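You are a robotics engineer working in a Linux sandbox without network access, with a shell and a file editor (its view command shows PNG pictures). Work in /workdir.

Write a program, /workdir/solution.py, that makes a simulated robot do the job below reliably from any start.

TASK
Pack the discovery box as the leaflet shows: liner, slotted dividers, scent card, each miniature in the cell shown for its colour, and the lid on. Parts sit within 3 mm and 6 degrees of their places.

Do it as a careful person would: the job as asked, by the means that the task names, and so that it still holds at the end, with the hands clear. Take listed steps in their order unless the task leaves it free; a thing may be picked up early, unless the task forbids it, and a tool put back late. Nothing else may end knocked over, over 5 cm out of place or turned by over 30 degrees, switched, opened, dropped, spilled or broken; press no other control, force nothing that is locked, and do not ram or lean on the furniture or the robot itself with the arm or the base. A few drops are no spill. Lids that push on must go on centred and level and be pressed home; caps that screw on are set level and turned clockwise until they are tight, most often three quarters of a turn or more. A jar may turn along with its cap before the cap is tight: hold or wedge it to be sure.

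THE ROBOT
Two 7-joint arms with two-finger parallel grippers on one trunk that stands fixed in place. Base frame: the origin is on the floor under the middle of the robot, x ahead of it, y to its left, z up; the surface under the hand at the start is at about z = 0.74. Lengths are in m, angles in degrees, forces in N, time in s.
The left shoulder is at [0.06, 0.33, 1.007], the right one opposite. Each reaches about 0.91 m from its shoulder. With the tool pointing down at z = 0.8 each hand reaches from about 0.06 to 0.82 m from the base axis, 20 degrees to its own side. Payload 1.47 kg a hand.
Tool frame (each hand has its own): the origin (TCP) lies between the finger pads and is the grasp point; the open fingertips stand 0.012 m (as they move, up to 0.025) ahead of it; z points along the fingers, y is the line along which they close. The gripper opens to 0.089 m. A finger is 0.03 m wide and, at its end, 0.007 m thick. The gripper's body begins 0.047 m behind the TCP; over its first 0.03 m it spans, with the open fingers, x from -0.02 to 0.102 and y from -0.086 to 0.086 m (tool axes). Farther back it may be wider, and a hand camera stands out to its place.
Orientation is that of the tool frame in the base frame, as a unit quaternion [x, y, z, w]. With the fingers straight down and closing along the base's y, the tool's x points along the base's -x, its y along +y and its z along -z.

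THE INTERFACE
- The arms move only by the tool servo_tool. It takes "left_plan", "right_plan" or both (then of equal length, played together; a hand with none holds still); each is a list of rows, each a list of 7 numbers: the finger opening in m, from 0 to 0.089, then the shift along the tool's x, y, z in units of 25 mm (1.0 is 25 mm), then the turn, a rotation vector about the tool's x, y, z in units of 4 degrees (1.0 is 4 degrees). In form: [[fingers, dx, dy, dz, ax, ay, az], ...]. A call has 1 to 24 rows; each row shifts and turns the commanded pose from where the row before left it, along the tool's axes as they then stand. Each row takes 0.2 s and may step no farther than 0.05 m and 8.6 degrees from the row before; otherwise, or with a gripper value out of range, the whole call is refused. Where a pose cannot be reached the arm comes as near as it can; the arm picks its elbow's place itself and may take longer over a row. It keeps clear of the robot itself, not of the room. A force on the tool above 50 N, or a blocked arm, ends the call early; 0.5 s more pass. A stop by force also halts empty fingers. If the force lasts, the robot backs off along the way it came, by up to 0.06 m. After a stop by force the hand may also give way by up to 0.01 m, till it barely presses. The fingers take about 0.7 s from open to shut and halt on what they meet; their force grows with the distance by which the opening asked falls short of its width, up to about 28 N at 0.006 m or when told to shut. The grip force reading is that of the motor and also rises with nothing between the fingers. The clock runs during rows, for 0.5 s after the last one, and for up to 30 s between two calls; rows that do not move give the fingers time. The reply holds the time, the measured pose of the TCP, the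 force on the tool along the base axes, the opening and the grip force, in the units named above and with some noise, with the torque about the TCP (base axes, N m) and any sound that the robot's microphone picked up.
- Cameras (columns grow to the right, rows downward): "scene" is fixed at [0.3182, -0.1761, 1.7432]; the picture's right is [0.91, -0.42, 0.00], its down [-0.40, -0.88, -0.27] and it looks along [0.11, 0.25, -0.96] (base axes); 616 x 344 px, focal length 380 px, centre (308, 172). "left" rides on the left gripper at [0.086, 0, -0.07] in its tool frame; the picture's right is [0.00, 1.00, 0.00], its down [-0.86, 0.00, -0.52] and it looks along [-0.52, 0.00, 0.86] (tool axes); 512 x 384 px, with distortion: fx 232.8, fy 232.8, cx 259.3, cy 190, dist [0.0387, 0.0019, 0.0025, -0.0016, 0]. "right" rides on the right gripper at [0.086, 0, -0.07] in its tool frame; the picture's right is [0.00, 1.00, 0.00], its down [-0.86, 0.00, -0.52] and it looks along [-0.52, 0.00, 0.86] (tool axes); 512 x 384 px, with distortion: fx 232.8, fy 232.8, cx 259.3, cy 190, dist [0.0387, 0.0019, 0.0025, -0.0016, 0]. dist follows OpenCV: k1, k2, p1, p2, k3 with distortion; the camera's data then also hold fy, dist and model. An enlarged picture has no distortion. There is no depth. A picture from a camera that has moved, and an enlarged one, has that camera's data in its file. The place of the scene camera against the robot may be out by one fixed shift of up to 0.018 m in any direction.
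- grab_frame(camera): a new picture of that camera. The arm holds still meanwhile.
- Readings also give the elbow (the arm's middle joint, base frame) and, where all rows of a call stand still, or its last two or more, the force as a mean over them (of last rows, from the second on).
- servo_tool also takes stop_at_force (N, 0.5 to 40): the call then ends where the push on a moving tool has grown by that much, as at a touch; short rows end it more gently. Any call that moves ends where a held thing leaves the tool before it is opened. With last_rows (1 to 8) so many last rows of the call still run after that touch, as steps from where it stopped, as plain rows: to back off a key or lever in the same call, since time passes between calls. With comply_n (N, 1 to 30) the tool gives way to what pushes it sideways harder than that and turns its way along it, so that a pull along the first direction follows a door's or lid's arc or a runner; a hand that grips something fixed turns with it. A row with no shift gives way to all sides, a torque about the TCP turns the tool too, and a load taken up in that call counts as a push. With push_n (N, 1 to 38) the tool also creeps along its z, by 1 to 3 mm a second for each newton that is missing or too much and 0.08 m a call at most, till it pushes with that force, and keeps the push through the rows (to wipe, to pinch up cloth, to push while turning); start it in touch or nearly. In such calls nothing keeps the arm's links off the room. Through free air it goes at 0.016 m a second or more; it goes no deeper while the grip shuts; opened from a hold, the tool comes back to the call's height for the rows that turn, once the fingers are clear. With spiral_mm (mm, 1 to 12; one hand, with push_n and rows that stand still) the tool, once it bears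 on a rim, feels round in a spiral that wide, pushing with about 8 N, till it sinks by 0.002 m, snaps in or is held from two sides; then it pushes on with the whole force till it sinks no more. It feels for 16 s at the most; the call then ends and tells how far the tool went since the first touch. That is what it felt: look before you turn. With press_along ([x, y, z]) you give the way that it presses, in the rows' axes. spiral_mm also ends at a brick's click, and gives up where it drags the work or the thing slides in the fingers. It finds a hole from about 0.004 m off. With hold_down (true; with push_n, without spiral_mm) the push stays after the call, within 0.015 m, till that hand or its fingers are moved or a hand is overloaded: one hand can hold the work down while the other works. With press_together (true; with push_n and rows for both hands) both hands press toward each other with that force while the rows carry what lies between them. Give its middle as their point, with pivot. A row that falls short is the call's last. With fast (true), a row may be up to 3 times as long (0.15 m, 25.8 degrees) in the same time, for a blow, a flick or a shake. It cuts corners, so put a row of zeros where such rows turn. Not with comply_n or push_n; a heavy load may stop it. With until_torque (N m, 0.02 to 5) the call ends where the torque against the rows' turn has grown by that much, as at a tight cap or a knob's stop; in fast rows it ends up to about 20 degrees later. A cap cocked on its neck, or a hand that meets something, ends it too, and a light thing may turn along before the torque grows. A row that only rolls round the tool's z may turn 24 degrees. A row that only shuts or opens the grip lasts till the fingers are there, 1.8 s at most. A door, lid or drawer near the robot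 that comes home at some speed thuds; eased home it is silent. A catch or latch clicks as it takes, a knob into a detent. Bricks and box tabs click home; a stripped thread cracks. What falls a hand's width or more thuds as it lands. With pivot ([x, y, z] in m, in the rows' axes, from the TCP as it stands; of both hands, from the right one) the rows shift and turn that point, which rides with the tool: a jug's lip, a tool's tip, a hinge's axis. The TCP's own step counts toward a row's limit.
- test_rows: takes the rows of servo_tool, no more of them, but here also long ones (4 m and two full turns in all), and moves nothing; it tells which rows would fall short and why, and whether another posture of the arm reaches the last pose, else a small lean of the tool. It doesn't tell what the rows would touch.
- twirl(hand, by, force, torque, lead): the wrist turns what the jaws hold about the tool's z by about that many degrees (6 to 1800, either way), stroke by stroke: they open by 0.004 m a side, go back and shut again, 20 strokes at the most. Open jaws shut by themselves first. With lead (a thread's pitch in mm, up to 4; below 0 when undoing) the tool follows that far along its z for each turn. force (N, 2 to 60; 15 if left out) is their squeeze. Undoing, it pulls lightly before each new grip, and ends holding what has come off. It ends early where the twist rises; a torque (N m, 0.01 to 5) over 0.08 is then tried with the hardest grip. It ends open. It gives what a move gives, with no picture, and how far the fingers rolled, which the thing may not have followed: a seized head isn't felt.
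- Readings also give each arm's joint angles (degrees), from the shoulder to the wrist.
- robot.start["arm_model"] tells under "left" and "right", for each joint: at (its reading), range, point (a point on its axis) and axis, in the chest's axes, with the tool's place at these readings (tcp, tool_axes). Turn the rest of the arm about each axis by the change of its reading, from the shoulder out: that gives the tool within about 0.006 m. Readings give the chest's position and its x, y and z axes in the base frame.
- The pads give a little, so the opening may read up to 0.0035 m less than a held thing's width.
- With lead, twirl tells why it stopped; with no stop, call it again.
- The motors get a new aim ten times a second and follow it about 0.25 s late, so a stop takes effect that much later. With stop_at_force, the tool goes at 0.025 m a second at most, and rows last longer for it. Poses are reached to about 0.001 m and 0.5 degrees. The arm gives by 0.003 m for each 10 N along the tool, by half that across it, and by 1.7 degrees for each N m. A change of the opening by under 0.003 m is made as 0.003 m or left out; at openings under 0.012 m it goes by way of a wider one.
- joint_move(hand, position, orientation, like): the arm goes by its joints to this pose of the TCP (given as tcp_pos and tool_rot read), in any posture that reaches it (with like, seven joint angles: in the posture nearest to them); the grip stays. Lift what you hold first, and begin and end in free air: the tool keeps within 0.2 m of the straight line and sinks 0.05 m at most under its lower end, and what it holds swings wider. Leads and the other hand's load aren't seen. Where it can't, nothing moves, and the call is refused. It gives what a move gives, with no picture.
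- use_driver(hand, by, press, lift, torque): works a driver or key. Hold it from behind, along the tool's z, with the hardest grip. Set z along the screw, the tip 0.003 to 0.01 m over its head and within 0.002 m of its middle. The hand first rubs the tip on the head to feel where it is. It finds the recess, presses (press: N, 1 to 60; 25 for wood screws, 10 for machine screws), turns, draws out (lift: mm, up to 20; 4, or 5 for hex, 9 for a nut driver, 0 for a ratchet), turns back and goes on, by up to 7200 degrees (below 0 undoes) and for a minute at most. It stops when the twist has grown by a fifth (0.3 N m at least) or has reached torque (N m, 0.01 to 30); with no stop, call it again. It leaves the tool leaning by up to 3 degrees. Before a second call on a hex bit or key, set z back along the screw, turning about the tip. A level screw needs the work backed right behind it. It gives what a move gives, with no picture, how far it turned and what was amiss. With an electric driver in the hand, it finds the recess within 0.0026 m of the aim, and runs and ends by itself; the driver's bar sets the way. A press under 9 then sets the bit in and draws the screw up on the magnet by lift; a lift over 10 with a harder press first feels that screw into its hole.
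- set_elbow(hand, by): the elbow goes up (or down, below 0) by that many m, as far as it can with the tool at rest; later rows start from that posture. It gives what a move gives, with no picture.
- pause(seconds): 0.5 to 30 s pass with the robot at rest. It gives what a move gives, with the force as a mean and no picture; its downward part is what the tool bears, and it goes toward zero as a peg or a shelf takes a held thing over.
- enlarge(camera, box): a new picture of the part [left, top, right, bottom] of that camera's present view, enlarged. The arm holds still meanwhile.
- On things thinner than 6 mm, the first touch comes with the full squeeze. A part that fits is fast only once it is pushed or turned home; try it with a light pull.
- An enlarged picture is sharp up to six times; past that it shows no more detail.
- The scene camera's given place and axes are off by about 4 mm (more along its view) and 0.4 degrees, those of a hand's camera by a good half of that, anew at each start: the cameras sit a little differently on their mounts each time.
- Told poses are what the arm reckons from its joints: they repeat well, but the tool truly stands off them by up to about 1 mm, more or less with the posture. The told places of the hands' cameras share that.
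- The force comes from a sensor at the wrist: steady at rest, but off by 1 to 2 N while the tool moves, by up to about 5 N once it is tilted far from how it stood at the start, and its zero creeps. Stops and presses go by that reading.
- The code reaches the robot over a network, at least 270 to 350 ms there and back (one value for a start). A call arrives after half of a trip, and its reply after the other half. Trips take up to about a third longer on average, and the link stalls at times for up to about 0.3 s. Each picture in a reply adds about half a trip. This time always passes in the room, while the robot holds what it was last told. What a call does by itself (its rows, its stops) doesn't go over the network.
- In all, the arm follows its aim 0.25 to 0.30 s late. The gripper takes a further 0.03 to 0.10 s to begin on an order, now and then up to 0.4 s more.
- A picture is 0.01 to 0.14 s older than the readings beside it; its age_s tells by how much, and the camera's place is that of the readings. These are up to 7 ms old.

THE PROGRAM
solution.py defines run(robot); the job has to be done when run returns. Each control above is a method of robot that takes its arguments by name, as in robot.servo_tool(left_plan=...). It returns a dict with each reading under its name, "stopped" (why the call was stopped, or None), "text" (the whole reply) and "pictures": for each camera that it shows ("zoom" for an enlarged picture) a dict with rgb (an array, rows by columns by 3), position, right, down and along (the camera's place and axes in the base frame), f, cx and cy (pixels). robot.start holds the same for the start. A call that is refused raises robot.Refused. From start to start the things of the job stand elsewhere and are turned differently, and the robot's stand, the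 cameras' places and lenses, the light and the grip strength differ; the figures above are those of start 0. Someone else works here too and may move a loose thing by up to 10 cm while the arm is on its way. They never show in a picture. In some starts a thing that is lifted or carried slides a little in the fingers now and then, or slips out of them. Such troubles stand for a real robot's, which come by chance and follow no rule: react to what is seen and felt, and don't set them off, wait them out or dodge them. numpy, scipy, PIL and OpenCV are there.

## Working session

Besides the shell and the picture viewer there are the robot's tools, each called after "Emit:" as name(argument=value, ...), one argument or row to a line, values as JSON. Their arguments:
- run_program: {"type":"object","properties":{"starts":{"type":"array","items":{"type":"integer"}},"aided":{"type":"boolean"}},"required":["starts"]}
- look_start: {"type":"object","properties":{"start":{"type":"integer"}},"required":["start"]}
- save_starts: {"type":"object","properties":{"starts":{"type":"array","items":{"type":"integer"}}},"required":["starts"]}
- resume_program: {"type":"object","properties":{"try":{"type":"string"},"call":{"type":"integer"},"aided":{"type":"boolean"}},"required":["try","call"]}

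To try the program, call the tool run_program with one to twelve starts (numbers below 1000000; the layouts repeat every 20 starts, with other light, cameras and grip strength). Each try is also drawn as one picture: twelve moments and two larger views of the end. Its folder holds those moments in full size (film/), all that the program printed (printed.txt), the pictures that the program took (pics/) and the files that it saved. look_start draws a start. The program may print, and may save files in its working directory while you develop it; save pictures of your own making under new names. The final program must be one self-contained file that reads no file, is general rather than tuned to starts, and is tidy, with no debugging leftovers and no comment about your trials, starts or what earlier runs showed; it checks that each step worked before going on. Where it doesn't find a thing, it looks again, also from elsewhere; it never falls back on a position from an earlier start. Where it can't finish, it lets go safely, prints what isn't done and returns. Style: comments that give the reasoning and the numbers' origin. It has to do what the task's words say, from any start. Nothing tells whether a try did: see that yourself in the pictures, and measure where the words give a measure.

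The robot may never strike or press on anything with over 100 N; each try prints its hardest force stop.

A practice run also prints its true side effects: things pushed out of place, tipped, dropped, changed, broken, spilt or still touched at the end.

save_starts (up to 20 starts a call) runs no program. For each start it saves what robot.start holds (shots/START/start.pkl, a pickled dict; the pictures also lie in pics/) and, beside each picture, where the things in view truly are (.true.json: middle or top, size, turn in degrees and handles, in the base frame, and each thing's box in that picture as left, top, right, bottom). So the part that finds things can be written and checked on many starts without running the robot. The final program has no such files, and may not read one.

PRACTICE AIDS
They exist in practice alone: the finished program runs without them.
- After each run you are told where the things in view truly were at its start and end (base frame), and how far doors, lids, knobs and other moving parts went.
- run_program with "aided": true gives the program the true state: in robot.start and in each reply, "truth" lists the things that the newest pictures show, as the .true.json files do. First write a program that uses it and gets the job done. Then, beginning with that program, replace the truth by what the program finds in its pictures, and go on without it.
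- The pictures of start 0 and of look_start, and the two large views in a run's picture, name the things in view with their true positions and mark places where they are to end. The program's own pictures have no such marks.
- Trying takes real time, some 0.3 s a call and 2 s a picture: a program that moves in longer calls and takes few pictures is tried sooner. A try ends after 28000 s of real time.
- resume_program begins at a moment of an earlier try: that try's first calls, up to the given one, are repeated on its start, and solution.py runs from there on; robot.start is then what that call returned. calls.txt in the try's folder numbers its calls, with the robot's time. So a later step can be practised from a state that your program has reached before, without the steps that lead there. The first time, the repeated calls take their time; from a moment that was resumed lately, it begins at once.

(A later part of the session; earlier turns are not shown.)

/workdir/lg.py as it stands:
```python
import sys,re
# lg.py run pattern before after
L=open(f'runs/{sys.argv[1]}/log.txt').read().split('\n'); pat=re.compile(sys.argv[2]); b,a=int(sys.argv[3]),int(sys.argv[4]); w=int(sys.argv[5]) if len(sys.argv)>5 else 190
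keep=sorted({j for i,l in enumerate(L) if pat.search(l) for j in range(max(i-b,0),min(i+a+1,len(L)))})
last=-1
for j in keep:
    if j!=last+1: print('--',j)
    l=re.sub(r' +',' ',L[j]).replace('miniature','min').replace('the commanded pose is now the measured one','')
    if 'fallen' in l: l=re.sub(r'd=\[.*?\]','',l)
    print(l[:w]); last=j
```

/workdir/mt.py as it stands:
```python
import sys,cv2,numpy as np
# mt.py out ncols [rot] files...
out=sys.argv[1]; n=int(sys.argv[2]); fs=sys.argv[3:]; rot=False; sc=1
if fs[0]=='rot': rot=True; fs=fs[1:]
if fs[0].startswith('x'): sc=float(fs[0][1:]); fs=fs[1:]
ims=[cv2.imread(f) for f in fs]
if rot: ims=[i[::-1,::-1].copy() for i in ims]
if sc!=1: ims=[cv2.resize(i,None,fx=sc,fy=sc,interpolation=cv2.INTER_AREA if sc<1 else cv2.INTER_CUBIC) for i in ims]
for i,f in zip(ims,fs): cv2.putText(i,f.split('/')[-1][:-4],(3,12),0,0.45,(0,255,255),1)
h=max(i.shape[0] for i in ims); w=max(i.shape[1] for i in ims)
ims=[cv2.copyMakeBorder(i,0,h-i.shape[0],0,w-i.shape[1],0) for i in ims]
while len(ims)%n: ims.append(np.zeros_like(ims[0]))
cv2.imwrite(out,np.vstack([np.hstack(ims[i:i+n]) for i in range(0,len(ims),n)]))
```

```bash
cd /workdir && python3 lg.py 014_start152 "DROP|fallen|plan.*place \[.*tilt 90|FAILED|not as|Trouble|STOP" 0 0 | grep -v "^--"; echo; python3 lg.py 014_start142 "DROP|fallen|plan.*place \[|FAILED|not as|Trouble|STOP" 0 0 | grep -v "^--" | uniq | head -40
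```

```text
DROP red min at [609.2 227.2 924.6 yaw -152.5 tilt 0.7] k=15/23
>> Trouble: the red min slipped out of the fingers.
 fallen045 Miniature m=0.42 n=141 [628.9 204.4 767.6 yaw 125.1 tilt 77.7]  mid [614. 227. 762.] axis [-0.55 0.81 -0.21] ['TRUE [0.517, 0.2, 0.755] yaw -78.0 tilt 90']
 fallen046 Miniature m=0.89 n=136 [544.7 204.8 755.4 yaw -168.1 tilt 89.3]  mid [517. 199. 755.] axis [-0.98 -0.21 -0.01] ['TRUE [0.517, 0.2, 0.755] yaw -78.0 tilt 90']
>> The orange min is not as it was; looking for it.
 fallen053 Miniature m=0.92 n=122 [446.9 -0.7 742.0 yaw -0.5 tilt 4.6]  mid [445. -1. 770.] axis [-0.08 0. 1. ] ['TRUE [0.445, 0.0, 0.769] yaw -1.0 tilt 6']
 STOP c331 stopped in row 5 (right hand): the held thing left the tool;  [0.331, 0.4001, 1.0592] [0.5785, -0.2177, 0.9055] 0.0889 0.0
>> Trouble: the yellow min slipped out of the fingers.
 fallen058 Miniature m=0.36 n=99 [402.1 -179.4 751.1 yaw 30.9 tilt 0.7]  mid [ 402. -179. 779.] axis [-0.01 -0. 1. ] ['TRUE [0.604, -0.268, 0.768] yaw 165.0 tilt 53']
 fallen059 Miniature m=0.85 n=145 [582.1 -262.9 751.0 yaw -15.3 tilt 53.8]  mid [ 604. -269. 768.] axis [ 0.78 -0.21 0.59] ['TRUE [0.604, -0.268, 0.768] yaw 165.0 tilt 53']
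DROP green min at [443.0 0.2 924.5 yaw 96.4 tilt 1.8] k=2/29
>> Trouble: the green min slipped out of the fingers.
 fallen066 Miniature m=0.47 n=83 [425.8 14.8 790.5 yaw 131.8 tilt 54.1]  mid [405. 23. 774.] axis [-0.75 0.3 -0.59] ['TRUE [0.389, 0.03, 0.755] yaw -45.0 tilt 90']
 fallen067 Miniature m=0.93 n=143 [415.0 17.7 755.6 yaw 156.3 tilt 89.3]  mid [389. 29. 755.] axis [-0.92 0.4 -0.01] ['TRUE [0.389, 0.03, 0.755] yaw -45.0 tilt 90']
DROP teal min at [532.4 9.4 924.9 yaw 151.3 tilt 10.2] k=13/30
>> Trouble: the teal min slipped out of the fingers.
 fallen073 Miniature m=0.84 n=145 [475.7 -90.1 754.4 yaw -84.7 tilt 89.7]  mid [ 478. -118. 754.] axis [ 0.09 -1. -0.01] ['TRUE [0.478, -0.118, 0.755] yaw 4.0 tilt 90']
 plan right span 56.0 tool [479.0 -118.0 774.2 yaw -174.7 tilt 2.0] effort 0.0 place [386.0 26.0 754.5 yaw -90.0 tilt 90.0] 1s
 fallen074 Miniature m=0.82 n=159 [389.3 26.2 754.6 yaw -91.4 tilt 89.5]  mid [389. -2. 754.] axis [-0.02 -1. -0.01] ['TRUE [0.388, -0.002, 0.755] yaw -1.0 tilt 90']
>> Trouble: the fingers met something above the teal min.
 fallen075 Miniature m=0.84 n=147 [389.4 26.5 755.6 yaw -91.2 tilt 88.8]  mid [389. -1. 755.] axis [-0.02 -1. -0.02] ['TRUE [0.388, -0.002, 0.755] yaw -1.0 tilt 90']
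>> Trouble: the fingers met something above the teal min.
 fallen076 Miniature m=0.80 n=146 [389.3 26.4 755.2 yaw -91.6 tilt 89.7]  mid [389. -2. 755.] axis [-0.03 -1. 0. ] ['TRUE [0.388, -0.002, 0.755] yaw -1.0 tilt 90']
 STOP c562 stopped in row 6 (right hand): the held thing left the tool;  [0.3309, 0.4002, 1.0606] [0.3878, -0.0108, 0.9054] 0.0885 0.0
>> Trouble: the teal min slipped out of the fingers.
 fallen077 Miniature m=0.80 n=155 [375.2 -19.5 755.9 yaw -123.4 tilt 89.0]  mid [360. -43. 755.] axis [-0.55 -0.84 -0.02] ['TRUE [0.359, -0.043, 0.755] yaw -32.0 tilt 90']
DROP blue min at [591.9 -52.8 925.4 yaw 133.2 tilt 10.7] k=7/26
>> Trouble: the blue min slipped out of the fingers.
 fallen083 Miniature m=0.87 n=92 [589.7 -125.2 739.6 yaw 31.3 tilt 0.7]  mid [ 590. -125. 768.] axis [0. 0.01 1. ] ['TRUE [0.589, -0.124, 0.768] yaw -58.0 tilt 0']

>> FAILED red min the red min is out of reach
DROP orange min at [467.7 -160.3 923.8 yaw 169.1 tilt 0.6] k=6/21
>> Trouble: the orange min slipped out of the fingers.
 fallen047 Miniature m=0.37 n=79 [462.2 -136.4 799.1 yaw -47.0 tilt 6.2]  mid [ 460. -138. 771.] axis [-0.09 -0.06 -0.99] ['TRUE [0.421, -0.212, 0.768] yaw -26.0 tilt 0']
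 fallen048 Miniature m=0.25 n=115 [305.0 -343.3 771.2 yaw -1.0 tilt 46.2]  mid [ 325. -340. 752.] axis [ 0.71 0.1 -0.69] ['TRUE [0.421, -0.212, 0.768] yaw -26.0 tilt 0']
 fallen049 Miniature m=0.67 n=87 [421.2 -211.1 740.0 yaw 63.4 tilt 1.2]  mid [ 421. -211. 768.] axis [-0. 0.02 1. ] ['TRUE [0.421, -0.212, 0.768] yaw -26.0 tilt 0']
>> Trouble: the right hand did not arrive (67 mm short).
 fallen050 Miniature m=0.36 n=94 [339.8 -301.5 729.0 yaw 1.2 tilt 9.5]  mid [ 338. -297. 757.] axis [-0.07 0.15 0.99] ['TRUE [0.421, -0.212, 0.768] yaw -26.0 tilt 0']
>> Trouble: the right hand did not arrive (68 mm short).
 fallen051 Miniature m=0.29 n=115 [338.2 -298.1 733.2 yaw 0.5 tilt 0.4]  mid [ 338. -298. 761.] axis [-0. 0.01 1. ] ['TRUE [0.421, -0.212, 0.768] yaw -26.0 tilt 0']
>> Trouble: the right hand did not arrive (70 mm short).
 fallen052 Miniature m=0.27 n=114 [337.9 -296.0 732.7 yaw -1.0 tilt 0.3]  mid [ 338. -296. 761.] axis [0.01 0. 1. ] ['TRUE [0.421, -0.212, 0.768] yaw -26.0 tilt 0']
>> Trouble: the right hand did not arrive (67 mm short).
 fallen053 Miniature m=0.29 n=115 [338.0 -295.6 731.7 yaw 89.1 tilt 0.7]  mid [ 338. -295. 760.] axis [-0. 0.01 1. ] ['TRUE [0.421, -0.212, 0.768] yaw -26.0 tilt 0']
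>> Trouble: the right hand did not arrive (66 mm short).
 fallen054 Miniature m=0.28 n=115 [338.5 -297.1 730.1 yaw 3.6 tilt 0.8]  mid [ 338. -297. 758.] axis [-0.01 -0.01 1. ] ['TRUE [0.421, -0.212, 0.768] yaw -26.0 tilt 0']
>> Trouble: the right hand did not arrive (68 mm short).
 fallen055 Miniature m=0.36 n=105 [339.7 -302.9 731.0 yaw 2.5 tilt 10.8]  mid [ 338. -298. 759.] axis [-0.05 0.18 0.98] ['TRUE [0.421, -0.212, 0.768] yaw -26.0 tilt 0']
>> Trouble: the right hand did not arrive (69 mm short).
>> FAILED orange min the orange min could not be packed
>> Trouble: the right hand did not arrive (14 mm short).
```

```bash
cd /workdir && python3 lg.py 014_start142 "FAILED red" 5 0; python3 lg.py 014_start152 "met something above the teal" 3 0; python3 lg.py 014_start152 "STOP c562" 4 0;  python3 lg.py 014_start141 "missed the blue" 6 10;  python3 lg.py 014_start141 "white min.* is not" 0 6 | head -9; grep -n "short\|fall" runs/014_start141/calls.txt | head -5; sed -n '398,402p' runs/014_start141/calls.txt | cut -c1-250
```

```text
-- 155
 fit044 Liner m=0.96 n=136 [674.1 70.3 747.4 yaw 133.3 tilt 0.1] d=[0.02, -0.07, 0.16, 0.07, 0.08, -0.05] 
pack red min c213
locate_min red min c213
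 spot Miniature red 0.92 [884.5 -165.5 740.0 yaw -0.0 tilt 0.0]
 fit045 Miniature m=0.99 n=89 [881.0 -165.9 741.0 yaw 18.3 tilt 0.8] d=[-3.47, 0.54, -0.05, -0.65, 0.5, 3.28] 
>> FAILED red min the red min is out of reach
-- 344
 plan right span 29.0 tool [388.4 -11.4 771.5 yaw -91.4 tilt 55.5] effort 0.0 place [412.0 -50.0 740.0 yaw 180.0 tilt 0.0] 2s
pick right teal min c522 j=[91, -97, -99, 152, -69, 45, -40] [385.5 -111.4 868.0 yaw -90.0 tilt 55.1]
 feel r 836>772 short=4.3 err=[0.1, 0.7, 4.3] dF=[0.2, 0.1, 0.6] gap=37.4 c525
>> Trouble: the fingers met something above the teal min.
-- 352
 plan right span 29.0 tool [388.6 -11.2 772.2 yaw -91.2 tilt 56.2] effort 0.0 place [412.0 -50.0 740.0 yaw 180.0 tilt 0.0] 2s
pick right teal min c538 j=[149, -44, -95, 121, -50, 65, 79] [399.0 -1.1 869.7 yaw -179.9 tilt 0.2]
 feel r 836>772 short=4.4 err=[-0.2, 1.0, 4.4] dF=[-0.4, 0.0, 0.1] gap=37.8 c542
>> Trouble: the fingers met something above the teal min.
-- 361
pick right teal min c555 j=[149, -49, -92, 121, -54, 69, 82] [398.8 -1.3 870.6 yaw -179.8 tilt 0.3]
 feel r 836>773 short=0.0 err=[-0.2, 0.2, 1.1] dF=[0.0, 0.2, 1.9] gap=37.8 c559
 feel r 773>793 short=0.0 err=[-0.1, -0.4, 0.0] dF=[0.1, -0.6, -3.8] gap=29.3 c561
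set_down right c561 j=[118, -90, -113, 141, -92, 22, -18] [388.4 -11.3 792.7 yaw -91.7 tilt 54.5]
 STOP c562 stopped in row 6 (right hand): the held thing left the tool;  [0.3309, 0.4002, 1.0606] [0.3878, -0.0108, 0.9054] 0.0885 0.0
-- 327
locate_min blue min c570
 spot Miniature blue 0.94 [272.5 -307.5 740.0 yaw -0.0 tilt 0.0]
 fit079 Miniature m=0.97 n=121 [272.4 -308.7 739.9 yaw 76.8 tilt 1.1] d=[-1.17, -0.22, -1.07, 0.97, 0.4, 1.77] 
 plan right span 15.2 tool [273.7 -308.5 808.9 yaw 166.8 tilt 1.1] effort 0.0 place None 0s
pick right blue min c573 j=[5, -49, 1, 171, 1, 58, 5] [279.9 -306.3 875.8 yaw -179.5 tilt 0.2]
 feel r 835>809 short=0.0 err=[0.7, -0.2, 0.7] dF=[0.1, 0.1, 0.3] gap=24.3 c575
>> Trouble: the fingers missed the blue min.
locate_min blue min c578
examine blue min c580
 joint_move [-15.4, -39.4, 0.5, 135.5, 0.4, 84.0, -15.0] [0.3302, -0.4001, 1.0603] c585
>> Trouble: the right hand did not arrive (103 mm short).
locate_min blue min c586
examine blue min c588
 joint_move [-14.4, -39.7, -0.1, 135.8, -0.1, 83.7, -14.5] [0.3298, -0.4001, 1.0599] c593
>> Trouble: the right hand did not arrive (103 mm short).
locate_min blue min c594
examine blue min c596
-- 398
>> The white min is not as it was; looking for it.
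 joint_move [-15.3, -39.6, 0.5, 135.6, 0.2, 83.9, -14.7] [0.3295, -0.4004, 1.0603] c679
>> Trouble: the right hand did not arrive (70 mm short).
locate_min white min c680
 spot Miniature white 0.55 [364.5 -289.5 740.0 yaw -0.0 tilt 0.0]
 fit090 Miniature m=0.35 n=109 [366.2 -290.3 740.6 yaw 14.9 tilt 3.1] d=[1.46, -1.27, -0.41, 1.87, 2.53, -0.08] 
>> The white min is not as it was; looking for it.
 joint_move [-14.8, -39.6, 0.2, 135.7, 0.1, 83.9, -14.9] [0.3296, -0.3998, 1.06] c687
398 1122.1 s servo_tool
399 1124.4 s joint_move
400 1127.0 s servo_tool
401 1132.0 s servo_tool
402 1132.4 s enlarge
```

```bash
cd /workdir && python3 mt.py v/a.png 1 runs/014_start152/fits/076_Fallen.jpg runs/014_start141/fits/058_Fallen.jpg runs/014_start141/fits/048_Fallen.jpg; grep -h -B2 -A3 "tilt 5[0-9].*place" runs/014_*/log.txt | grep "plan\|feel" | cut -c1-150
```

```text
   plan right span 29.0 tool [625.7 -15.1 773.9 yaw -72.2 tilt 55.0] effort 0.3 place [552.0 -150.0 740.0 yaw 135.0 tilt 0.0] 1s
   feel r 837>774 short=0.0 err=[0.0, -0.6, -0.1] dF=[0.0, -0.2, 0.0] gap=37.8 c238
   feel r 774>794 short=0.0 err=[0.0, -0.0, -0.5] dF=[0.0, 0.3, -1.3] gap=29.1 c240
   plan right span 29.0 tool [520.9 -390.2 772.2 yaw -167.4 tilt 55.1] effort 0.0 place [418.0 -166.0 740.0 yaw 180.0 tilt 0.0] 1s
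   feel r 836>772 short=0.0 err=[0.4, 0.0, 0.6] dF=[0.0, 0.1, 0.1] gap=37.8 c407
   feel r 772>792 short=0.0 err=[0.1, 0.2, 0.9] dF=[0.0, -0.2, -1.0] gap=29.1 c409
   plan left span 29.0 tool [282.3 1.4 774.3 yaw 88.8 tilt 59.2] effort 0.0 place [310.0 48.0 740.0 yaw 135.0 tilt 0.0] 2s
   feel l 836>774 short=0.0 err=[-0.9, -1.0, -0.4] dF=[0.3, -0.1, -0.1] gap=38.0 c469
   feel l 774>794 short=0.0 err=[-0.9, -1.0, -0.5] dF=[-0.1, 0.1, -0.6] gap=29.6 c471
   plan left span 29.0 tool [507.8 197.5 772.2 yaw -168.1 tilt 55.7] effort 1.1 place [362.0 66.0 740.0 yaw 180.0 tilt 0.0] 1s
   feel l 837>772 short=0.0 err=[-0.9, -0.2, 0.0] dF=[-0.1, 0.4, 0.2] gap=37.8 c244
   feel l 772>792 short=0.0 err=[-0.5, -0.6, -0.1] dF=[-0.2, -0.4, -1.3] gap=29.3 c246
   plan right span 29.0 tool [388.4 -11.4 771.5 yaw -91.4 tilt 55.5] effort 0.0 place [412.0 -50.0 740.0 yaw 180.0 tilt 0.0] 2s
   feel r 836>772 short=4.3 err=[0.1, 0.7, 4.3] dF=[0.2, 0.1, 0.6] gap=37.4 c525
   plan right span 29.0 tool [388.6 -11.2 772.2 yaw -91.2 tilt 56.2] effort 0.0 place [412.0 -50.0 740.0 yaw 180.0 tilt 0.0] 2s
   feel r 836>772 short=4.4 err=[-0.2, 1.0, 4.4] dF=[-0.4, 0.0, 0.1] gap=37.8 c542
   plan right span 29.0 tool [388.5 -10.9 772.7 yaw -91.6 tilt 54.7] effort 0.0 place [412.0 -50.0 740.0 yaw 180.0 tilt 0.0] 2s
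   feel r 836>773 short=0.0 err=[-0.2, 0.2, 1.1] dF=[0.0, 0.2, 1.9] gap=37.8 c559
   feel r 773>793 short=0.0 err=[-0.1, -0.4, 0.0] dF=[0.1, -0.6, -3.8] gap=29.3 c561
```

View /workdir/v/a.png

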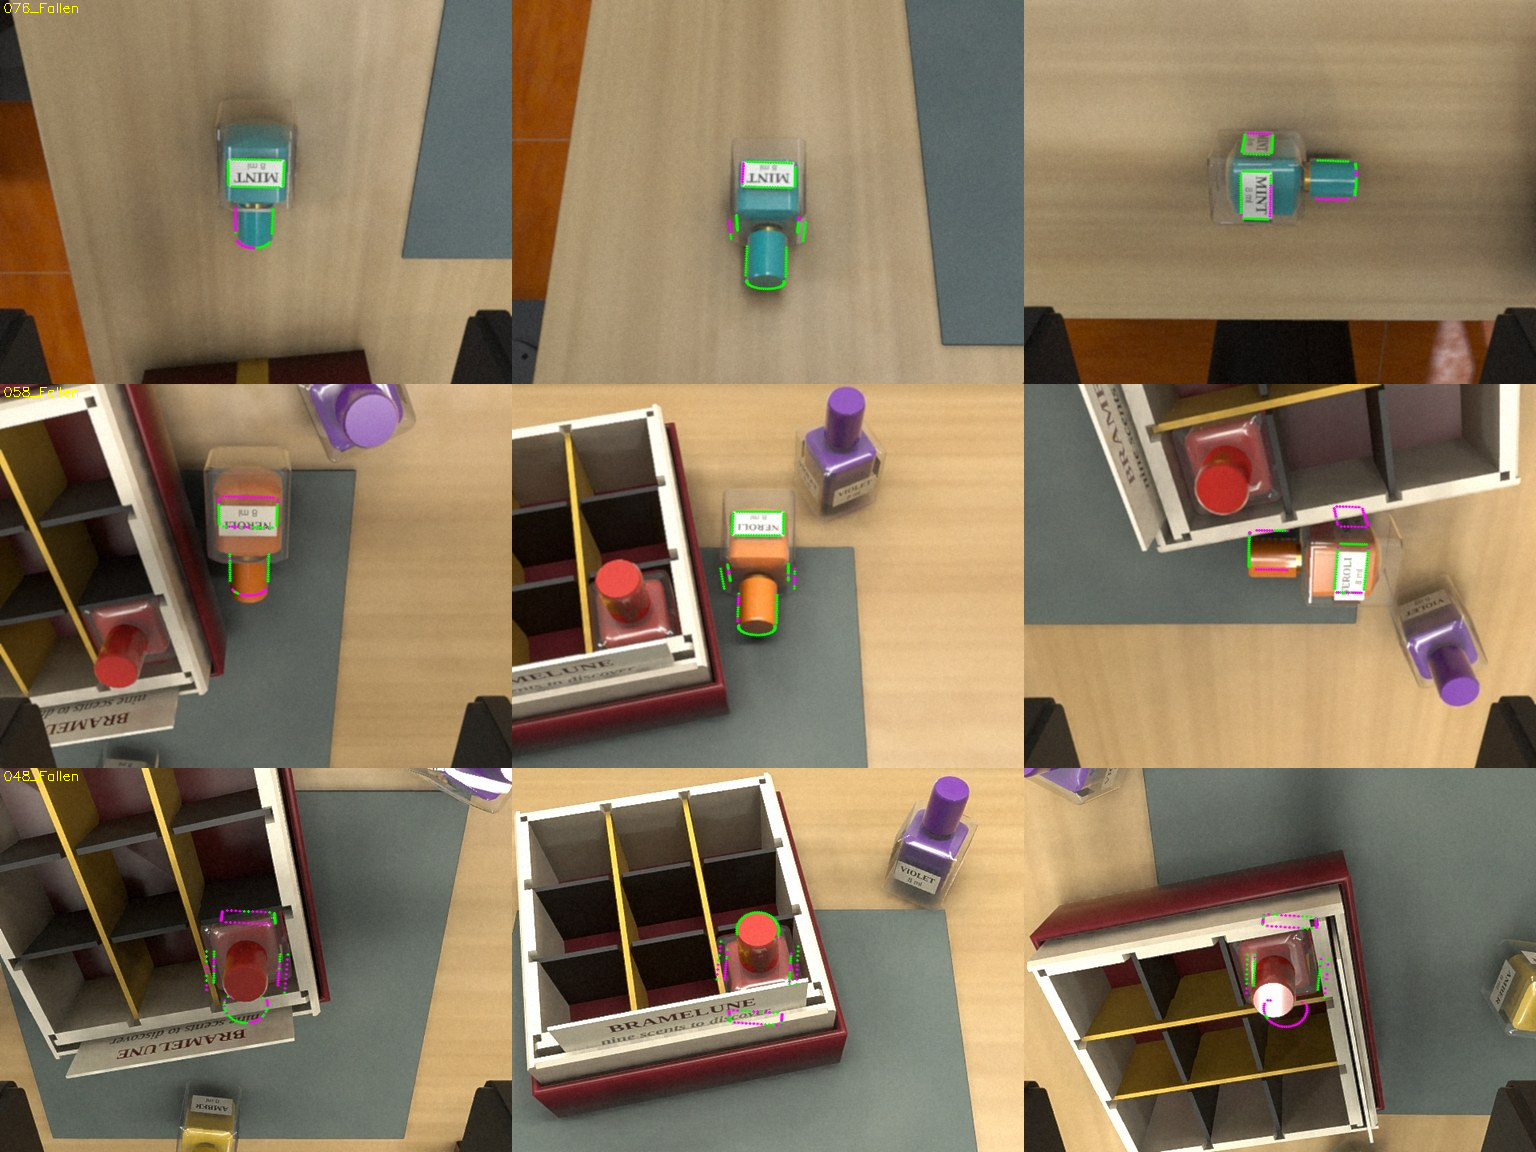

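```bash
cd /workdir; ls; wc -l src/*; cat build.sh; cat src/a_geom.py src/b_shapes.py
```

```text
__pycache__
build.sh
dev.py
drop.py
e_left.npy
e_right.npy
exp1.py
exp2.py
lg.py
lib0.py
m1.py
m2.py
m3.py
meas.py
mont.py
mt.py
old
pics
runs
shots
solution.py
src
start0
sv
t1.py
t10.py
t11.py
t12.py
t13.py
t14.py
t15.py
t16.py
t17.py
t2.py
t3.py
t4.py
t5.py
t6.py
t7.py
t8.py
t9.py
tools.py
v
  116 src/a_geom.py
  400 src/b_shapes.py
  351 src/c_vision.py
  216 src/d_arm.py
   95 src/dev_hooks.py
  647 src/e_job.py
 1825 total
#!/bin/bash
cd /workdir
if [ "$1" = final ]; then cat src/[a-z]_*.py > solution.py; else cat src/[a-z]_*.py src/dev_hooks.py $1 > solution.py; fi
python3 -m py_compile solution.py && wc -l solution.py
import itertools
from functools import cache, cached_property

import cv2
import numpy as np
from scipy import ndimage, optimize
from scipy.spatial.transform import Rotation

# All lengths are mm and all angles degrees; metres appear only at the robot's interface.
TABLE = 740.0
WORKPLACE = (150, -650), (1000, 550)  # corners of all that either hand can reach or see well
X, Y, Z = np.eye(3)


class Trouble(Exception):
    """A step did not work; whoever catches it looks again and retries."""


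class Dropped(Trouble):
    """What a hand held has left it."""


class Short(Trouble):
    """A hand did not get where it was sent."""


class Lost(Trouble):
    """Trying again will not help."""


# ---------------------------------------------------------------- poses (4 x 4 matrices)

def pose(position=(0, 0, 0), turn=(0, 0, 0)):
    """A pose from a position and a rotation vector."""
    T = np.eye(4)
    T[:3, :3] = Rotation.from_rotvec(np.radians(turn)).as_matrix()
    T[:3, 3] = position
    return T


def upright(x=0.0, y=0.0, z=0.0, yaw=0.0):
    return pose((x, y, z), (0, 0, yaw))


def tool_down(position, yaw, lean=0.0):
    """Fingers down and the camera on the side that `yaw` points away from. With `lean` the
    fingers swing toward the camera's side, which brings the camera over them."""
    return upright(*position, yaw) @ pose(turn=(0, 180 + lean, 0))


def finger_tip(gap):
    """How far the fingertips stand ahead of the TCP; the fingers swing on links."""
    return np.interp(gap, (0, 20, 50, 89), (24.4, 25.1, 22.5, 12))


def raised(T, height):
    return upright(z=height) @ T


def inverse(T):
    return np.linalg.inv(T)


def apply(T, points):
    return np.asarray(points, float) @ T[:3, :3].T + T[:3, 3]


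def turn_of(T):
    return np.degrees(Rotation.from_matrix(T[:3, :3]).as_rotvec())


def difference(A, B):
    """How far apart two poses are, as (mm, degrees)."""
    D = inverse(A) @ B
    return np.linalg.norm(D[:3, 3]), np.linalg.norm(turn_of(D))


def yaw_of(T):
    """Heading of a thing or a tool, read from its y axis, which a lean leaves level."""
    return np.degrees(np.arctan2(-T[0, 1], T[1, 1]))


def tilt_of(T):
    return np.degrees(np.arccos(np.clip(T[2, 2], -1, 1)))


def wrap(angle):
    return (angle + 180) % 360 - 180


def unit(v):
    return v / np.maximum(np.linalg.norm(v, axis=-1, keepdims=True), 1e-9)


def block(x, y, z):
    """A solid block from its three (low, high) ranges."""
    return np.sort(np.array([x, y, z], float), axis=1).T


def corners_of(solid, margin=0.0):
    return np.array(list(itertools.product(*zip(solid[0] - margin, solid[1] + margin))))


def hidden(points, eye, solids):
    """Which points have one of the (pose, block) solids between them and the eye."""
    out = np.zeros(len(points), bool)
    for T, (low, high) in solids:
        into = inverse(T)
        p = apply(into, points)
        ray = apply(into, eye) - p
        ray[np.abs(ray) < 1e-9] = 1e-9
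        a, b = (low - p) / ray, (high - p) / ray
        enter, leave = np.minimum(a, b).max(1), np.maximum(a, b).min(1)
        out |= (leave > np.maximum(enter, 0.002)) & (enter < 1)
    return out

# ---------------------------------------------------------------- the parts of the kit
# Their sizes were measured by fitting these outlines to close-ups from several sides.

def edge(start, end, inward, channel, sign=1, radius=0.0, step=2.5):
    """Sample points along an edge. `inward` points to the part's side of it, where the picture's
    `channel` is higher (sign 1), lower (-1) or just different (0). With a radius, the line is the
    axis of a rounding, whose outline depends on the view."""
    start, end = np.array(start, float), np.array(end, float)
    count = max(1, round(np.linalg.norm(end - start) / step))
    along = unit(end - start)
    return [(*(start + (end - start) * (i + 0.5) / count), *along, *inward,
             CHANNELS.index(channel), sign, radius) for i in range(count)]


def placed(T, outline, eye):
    """The edges of outline(eye) for something that stands at T."""
    R = T[:3, :3]
    return [(*apply(T, e[:3]), *R @ e[3:6], *R @ e[6:9], *e[9:])
            for e in outline(apply(inverse(T), eye))]


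def four_sides(eye, one_side):
    """The edges of one_side(k, eye), which describes side k as if it faced +y, on all sides."""
    return [e for k in range(4)
            for e in placed(upright(yaw=90 * k), lambda local: one_side(k, local), eye)]


def walls(outer, inner, height):
    """Four walls from the outer and inner (x low, x high, y low, y high)."""
    return [block((outer[0], inner[0]), outer[2:], (0, height)),
            block((inner[1], outer[1]), outer[2:], (0, height)),
            block(outer[:2], (outer[2], inner[2]), (0, height)),
            block(outer[:2], (inner[3], outer[3]), (0, height))]


def square_ring(inner, outer):
    return lambda x, y: (np.maximum(abs(x), abs(y)) >= inner) & (np.maximum(abs(x), abs(y)) < outer)


def round_ring(inner, outer):
    return lambda x, y: (np.hypot(x, y) >= inner) & (np.hypot(x, y) < outer)


def strips(x_from, x_to, y_middles, half_width):
    """Strips along x, on both sides of the y axis."""
    return lambda x, y: ((abs(x) >= x_from) & (abs(x) < x_to)
                         & np.any([abs(y - middle) < half_width for middle in y_middles], 0))


class Shape:
    """A kind of part, with its origin under its middle.

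    extent        the block that holds it
    solids        blocks that hide what lies behind them
    outline(eye)  the edges that show from `eye`, for measuring its pose
    pattern       (weight, colours, height, region) terms by which it is spotted on the table
    grips(lean)   tool poses that hold it; the fingers then read `width`"""

    turns = range(0, 90, 4)  # headings at which the pattern is tried
    guesses = (0, 90)  # further turns that only the outline can tell apart
    symmetry = 2  # in how many headings it looks and fits the same
    spread = (2, 2, 1.2, 1, 1, 2)  # of a spotted pose; it may stand on the edge of the 2 mm mat
    leans = (0,)
    mouth = 40.0  # how far above home its foot meets the seat: the liner's height
    peek = (0, 0, 0)  # where it hovers, in the tool's axes, while it and its seat are measured
    wide = False  # so wide that it hides its seat when it is right over it
    stop_short = 0.0
    push = 3.0  # N with which it is set home

    @property
    def bulk(self):
        """The blocks that a hand must keep out of."""
        return self.solids

    def span(self, grip):
        """What the fingers read when they hold it by this grip."""
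        return self.width

    def pinch(self, tips, yaw, lean=0.0):
        """The tool pose that has the middle of the fingertips at `tips`."""
        return tool_down(tips, yaw, lean) @ pose((0, 0, -finger_tip(self.width)))


class Box(Shape):
    half, height, wall, floor = (58.5, 61.4), 30.0, 3.0, 3.5
    extent = block((-58.5, 58.5), (-61.4, 61.4), (0, 30))
    solids = walls((-57.5, 57.5, -60.4, 60.4), (-55.8, 55.8, -58.7, 58.7), 29)
    pattern = [(0.6, "maroon", 18, square_ring(45, 58)), (0.4, "maroon", 18, square_ring(0, 30)),
               (-0.7, "maroon", 18, square_ring(66, 76)), (-1, "gold", 40, square_ring(0, 20))]

    def outline(self, eye):
        def side(k, eye):
            out, r = self.half[1 - k % 2], 1.0
            top, inner = self.height - r, out - self.wall
            if eye[1] > out:
                return edge((-52, out - r, r), (52, out - r, r), Z, "maroon", radius=r)
            return (edge((-54, out - r, top), (54, out - r, top), -Y - Z, "maroon", radius=r)
                    + edge((-50, inner, self.floor), (50, inner, self.floor), Y, "any", 0, step=5))
        return four_sides(eye, side)


class Liner(Shape):
    """Origin under the middle of the nine cells; the card's pocket is on the +y side."""
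    height, inner, groove_end, pitch, width = 40.0, 48.5, 51.5, 33.0, 6.0
    pocket = (54.2, 57.5)
    offset = 2.9  # from the cells' middle to the middle of the outer walls
    extent = block((-54.5, 54.5), (-54.5, 60.3), (0, 40))
    solids = walls((-54.2, 54.2, -54.2, 60), (-48.8, 48.8, -48.8, 48.8), 39.7)
    bulk = [extent]
    pattern = [(1.2, "white", 41, square_ring(50, 55)), (-0.7, "white", 41, square_ring(0, 35)),
               (-0.5, "white", 41, square_ring(62, 70))]
    guesses, symmetry = (0, 90, 180, 270), 1
    mouth, peek, wide = Box.height - Box.floor, (-40, 0, 0), True

    def outline(self, eye):
        top, inner = self.height, self.inner

        def side(k, eye):
            edges = []
            for a, b in ((-46, -20), (-13, 13), (20, 46)):
                edges += edge((a, inner, top), (b, inner, top), Y, "light")
            for x in (-self.pitch / 2, self.pitch / 2):
                edges += edge((x - 1, self.groove_end, top), (x + 1, self.groove_end, top), Y, "light")
                if eye[1] < 0 and abs(eye[0] - x) < -0.6 * eye[1]:
                    for s in (-1, 1):
                        edges += edge((x + 1.4 * s, inner, 5), (x + 1.4 * s, inner, 34), s * X,
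                                      "light", step=5)
            if k == 0:
                for y, inward in zip(self.pocket, (-Y, Y)):
                    edges += edge((-46, y, top), (46, y, top), inward, "light")
            return edges
        return four_sides(eye, side)

    def grips(self, lean):
        """By the middle of a plain wall, 11 deep: the liner stands 13 out of the box."""
        return [upright(yaw=wall) @ self.pinch((0, -self.groove_end, self.height - 11), yaw)
                for wall in (-90, 0, 90) for yaw in (0, 180)]


CELLS = [(x * Liner.pitch, y * Liner.pitch) for y in (1, 0, -1) for x in (-1, 0, 1)]


class Plate(Shape):
    """A divider or the card, standing on edge along x."""
    depth = 10.0  # of the grip

    def __init__(self, length, width, height, colour, channel, stop_short=0, peek=(0, 0, 0)):
        self.length, self.width, self.height = length, width, height
        self.colour, self.channel, self.stop_short, self.peek = colour, channel, stop_short, peek
        self.extent = block((-length / 2, length / 2), (-width / 2, width / 2), (0, height))
        self.solids = [self.extent + [[0.3], [-0.3]]]

    def outline(self, eye):
        low, high = self.extent
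        middle = (low + high) / 2
        edges = []
        for axis in range(3):
            i, j = [k for k in range(3) if k != axis]
            for si, sj in itertools.product((0, 1), repeat=2):
                start = middle.copy()
                start[i], start[j] = self.extent[si, i], self.extent[sj, j]
                outward, end = np.sign(start - middle), start.copy()
                facing = ((eye - start) * outward > 0).sum()
                if axis != 1 and facing == 1:
                    start[axis], end[axis] = low[axis] + 1.5, high[axis] - 1.5
                    edges += edge(start, end, -outward, self.channel, step=1.5)
                elif axis == 1 and facing and abs(eye[1]) < 15:
                    # Seen edge-on, only these short edges tell where it ends, so they count often.
                    start[1], end[1] = -0.1, 0.1
                    look = (self.channel, 1) if facing == 1 else ("any", 0)
                    edges += 12 * edge(start, end, -outward, *look)
        return [e for e in edges if abs(abs(e[0]) - Liner.pitch / 2) > 3.5]

    def grips(self, lean):
        return [self.pinch((0, 0, self.height - self.depth), yaw) for yaw in (0, 180)]


BLACK_DIVIDER = Plate(102, 2, 36, "black", "black")
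# Its fingers do not fit between the black dividers, so it is let go 9 above home.
YELLOW_DIVIDER = Plate(102, 2, 36, "gold", "yellow", stop_short=9)
# It would not show against the white wall that it goes into, so it is measured beside it.
CARD = Plate(85, 1, 58, "white", "light", peek=(0, 20, 0))


class Rack(Shape):
    """A wooden block on a wooden table: it is known by the plates that still stand in it."""
    extent = block((-63, 63), (-78, 78), (0, 22))
    slots = (-60, -30, 0, 30, 60)
    turns, guesses, symmetry = range(0, 360, 4), (0,), 1

    def __init__(self, stock):
        self.stock = stock

    @property
    def plates(self):
        return [(thing.shape, thing.local) for thing in self.stock
                if getattr(thing.carrier, "shape", None) is self]

    @property
    def solids(self):
        return [self.extent] + [plate.extent + T[:3, 3] + [[0.3], [-0.3]] for plate, T in self.plates]

    @property
    def bulk(self):
        return [self.extent]

    @property
    def pattern(self):
        filled = {T[1, 3]: plate.colour for plate, T in self.plates}
        terms = []
        for y in self.slots:
            colour, height = (filled[y], 35) if y in filled else ("black", 22)
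            terms += [(0.4, colour, height, strips(0, 48, [y], 2)),
                      (-0.3, colour, height, strips(58, 66, [y], 4)),
                      (-0.15, colour, height, strips(0, 48, [y - 15, y + 15], 2))]
        return terms

    def outline(self, eye):
        return [e for plate, T in self.plates for e in placed(T, plate.outline, eye)]


class Miniature(Shape):
    """A clear glass block with a coloured core, a label on each side and a round cap."""
    half, middle, height, width, cap_top = 14.5, 18.0, 56.0, 15.2, 7.1
    extent = block((-14.5, 14.5), (-14.5, 14.5), (0, 56))
    solids = [block((-9, 9), (-9, 9), (3, 30)), block((-4.9, 4.9), (-4.9, 4.9), (33, 55.5))]
    bulk = [block((-14.5, 14.5), (-14.5, 14.5), (0, 36)), block((-7.6, 7.6), (-7.6, 7.6), (36, 56))]
    # (0 for its colour or 1 for white, normal, corners) of the cap, the core's ends and sides,
    # and the labels
    faces = [(0, None, np.array([(7.5 * np.cos(a), 7.5 * np.sin(a), z)
                                 for a in np.arange(8) * np.pi / 4 for z in (38, 56)]))]
    faces += [(0, s * Z, corners_of(block((-11, 11), (-11, 11), (z, z)))) for s, z in ((1, 34), (-1, 4))]
    faces += [(layer, apply(upright(yaw=yaw), Y), apply(upright(yaw=yaw), corners_of(side)))
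              for yaw in range(0, 360, 90)
              for layer, side in ((0, block((-11, 11), (12, 12), (4, 33))),
                                  (1, block((-10, 10), (14.7, 14.7), (12.5, 23.5))))]
    lying = pose((-middle, 0, half), (0, 90, 0))  # from the spot under its middle, cap toward +x
    turns, guesses, symmetry = (0,), range(0, 90, 15), 4
    spread = (1.5, 1.5, 1, 2, 2, 5)
    leans = (0, 10, 20, 33, 48)

    def __init__(self, colour):
        self.colour = colour
        self.pattern = [(0.5, colour, 54, round_ring(0, 6)), (0.5, colour, 32, round_ring(0, 11)),
                        (-2, colour, 32, round_ring(26, 36))]

    def outline(self, eye):
        def side(k, eye):
            edges = []
            if 36 - eye[2] < eye[1] < 25:  # the rounded top edges of the core and the glass
                edges += edge((-7, 9, 31.3), (7, 9, 31.3), -Y - Z, "any", 0, radius=3, step=1)
            if abs(eye[1]) < 25 and eye[2] > 36:
                edges += edge((-9, 13, 34.3), (9, 13, 34.3), -Y - Z, "any", 0, radius=1.5, step=2)
            facing = unit(eye - (0, self.half, self.middle))[1]
            if facing > 0.15:  # the label, which fades when it is seen at a flat angle
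                step = max(0.65 / facing, 1)
                for s in (-1, 1):
                    z = self.middle + 5.5 * s
                    edges += edge((-9, 14.7, z), (9, 14.7, z), -s * Z, "light", step=step)
                    edges += edge((10 * s, 14.7, 13), (10 * s, 14.7, 23), -s * X, "light", step=0.7 * step)
            return edges
        edges = four_sides(eye, side)
        for angle in np.radians(np.arange(0, 360, 6)):
            out = np.array([np.cos(angle), np.sin(angle), 0])
            if (out @ eye < 0.3 * np.hypot(*eye[:2])) == (eye[2] > self.height) or np.hypot(*eye[:2]) < 25:
                point, along = self.cap_top * out + self.height * Z, np.cross(Z, out)
                edges += edge(point - 0.1 * along, point + 0.1 * along, Z - out, "any", 0)
        if np.hypot(*eye[:2]) > abs(eye[2] - self.height):  # from the side, the cap's flanks show
            for s in (-1, 1):
                edges += edge(41 * Z, 54 * Z, s * np.cross(Z, eye), "any", 0, self.width / 2, step=1)
        return edges

    def grips(self, lean):
        """By the cap, 12 deep. Leaning fingers move up and along, so that the lower corner of
        their 30 wide tips still clears the liner's top at 40."""
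        slope = np.sin(np.radians(lean))
        return [self.pinch((0, 0, 44 + 4 * slope), yaw, lean) @ pose((12 * slope, 0, 0))
                for yaw in range(0, 360, 15)]

    def fallen_grips(self):
        """Across the glass from all round, across the cap, or from end to end. When it lies, the
        lower corner of the fingertips stays 5 or more over what it lies on."""
        grips = []
        for yaw, lean in itertools.product(range(0, 360, 90), (0, 30, 55, 90, 125, -35, -65, -90, -145)):
            past_axis = np.sign(lean) * max(7.5 - 15 * abs(np.cos(np.radians(lean))), -3)
            grips.append(upright(yaw=yaw) @ self.pinch((-past_axis, 0, self.middle - 1), 0, lean))
        for yaw, lean in itertools.product(range(0, 360, 45), (-90, 90)):
            grips.append(self.pinch((0, 0, self.height - 3), yaw, lean) @ pose((0, 0, 6)))
            grips.append(self.pinch((0, 0, self.height / 2), yaw, lean) @ upright(0, 0, 5, 90))
        return grips

    def span(self, grip):
        if abs(grip[2, 1]) > 0.5:
            return self.height
        return self.width if apply(grip, (0, 0, finger_tip(20)))[2] > 36 else 2 * self.half


class Lid(Shape):
    """Too wide for the fingers, so it is held by its bow, which lies along x."""
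    half, height, ribbon, width = Box.half, 40.0, 8.2, 20.0
    mouth, peek, wide, push = Liner.height + Box.floor - Box.height, (-50, 0, 0), True, 10.0
    extent = block((-58.5, 58.5), (-61.4, 61.4), (0, 59))
    solids = [block((-58, 58), (-61, 61), (0.5, 39.5)), block((-37, 37), (-10.5, 10.5), (40, 59))]

    @property
    def pattern(self):
        def ribbons(x, y):
            return square_ring(0, 57)(x, y) & (np.minimum(abs(x), abs(y)) < 7)

        def quarters(x, y):
            return square_ring(0, 57)(x, y) & (np.minimum(abs(x), abs(y)) > 11)
        return [(0.7, "gold", 40, ribbons), (0.3, "maroon", 40, quarters), (-0.7, "gold", 40, quarters)]

    def outline(self, eye):
        def side(k, eye):
            out, top, edges = self.half[1 - k % 2], self.height, []
            for s in (-1, 1):
                ends = (s * 11, out, top), (s * 56, out, top)
                edges += edge(*ends, -Y, "maroon") if eye[1] < out else edge(*ends, -Y, "any", 0)
                edges += edge((s * self.ribbon, 12, top), (s * self.ribbon, out - 2, top), s * X,
                              "maroon")
                if eye[1] > out + 10:
                    edges += edge((s * 11, out, 0), (s * 56, out, 0), Z, "any", 0, step=5)
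            return edges
        return four_sides(eye, side)

    def grips(self, lean):
        return [self.pinch((0, 0, self.height + 2.5), yaw) for yaw in (0, 180)]


class Leaflet(Shape):
    """A board of 420 x 300 that leans back by 30 degrees; the origin is under its lower edge."""
    extent = block((-210, 210), (0, 400), (0, 264))
    solids, bulk = [], [block((-210, 210), (0, 400), (0, 4))]  # its foot; is_clear minds the board
    board = pose((0, 0, 4), (-30, 0, 0))
    plan = pose((101.6, 0, 45.2))  # the drawing "from above", on the board
    scale = 0.556  # of that drawing
    pattern = [(0.6, "white", 4, strips(0, 205, [10], 10)), (0.2, "wood", 4, strips(0, 205, [-13], 9)),
               (0.2, "wood", 4, strips(218, 238, [5], 15)), (-0.3, "white", 4, strips(0, 205, [-13], 9)),
               (-0.3, "white", 4, strips(218, 238, [0], 10))]
    turns = range(-120, -59, 2)  # it faces the robot

    def drawn(self, x, y):
        """Where the drawing shows the point x, y of the box; it has the card at the top."""
        return apply(self.board @ self.plan, (self.scale * x, 0, self.scale * y))

    def outline(self, eye):
        corners = [self.drawn(sx * Box.half[0], sy * Box.half[1])
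                   for sx, sy in ((-1, -1), (1, -1), (1, 1), (-1, 1))]
        return [e for a, b in zip(corners, corners[1:] + corners[:1])
                for e in edge(a, b, self.drawn(0, 0) - (a + b) / 2, "light", -1)]


class Thing:
    """A part whose pose is kept relative to what carries it: the table (None), another part or
    an arm."""

    def __init__(self, name, shape, T=None, carrier=None):
        self.name, self.shape, self.local, self.carrier = name, shape, T, carrier
        self.settled = True  # it stands on the table as far as is known

    @property
    def known(self):
        return self.local is not None and getattr(self.carrier, "known", True)

    @property
    def pose(self):
        return self.local if self.carrier is None else self.carrier.pose @ self.local

    @pose.setter
    def pose(self, T):
        self.local = T if self.carrier is None else inverse(self.carrier.pose) @ T

    def ride_on(self, carrier):
        T = self.pose
        self.carrier = carrier
        self.pose = T

    def solids(self):
        return [(self.pose, solid) for solid in self.shape.solids]

    def distance(self, points):
        """How near the nearest of the points comes to it; negative inside."""
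        local = apply(inverse(self.pose), points)
        return min(np.maximum(low - local, local - high).max(1).min() for low, high in self.shape.bulk)

    @property
    def middle(self):
        return apply(self.pose, self.shape.extent.mean(0))

    def corners(self, margin=0.0):
        return apply(self.pose, corners_of(self.shape.extent, margin))

    def inset(self, points):
        """How far inside its footprint the points are; negative outside."""
        flat = apply(inverse(self.pose), points)[..., :2]
        low, high = self.shape.extent[:, :2]
        return np.minimum(flat - low, high - flat).min(-1)
```

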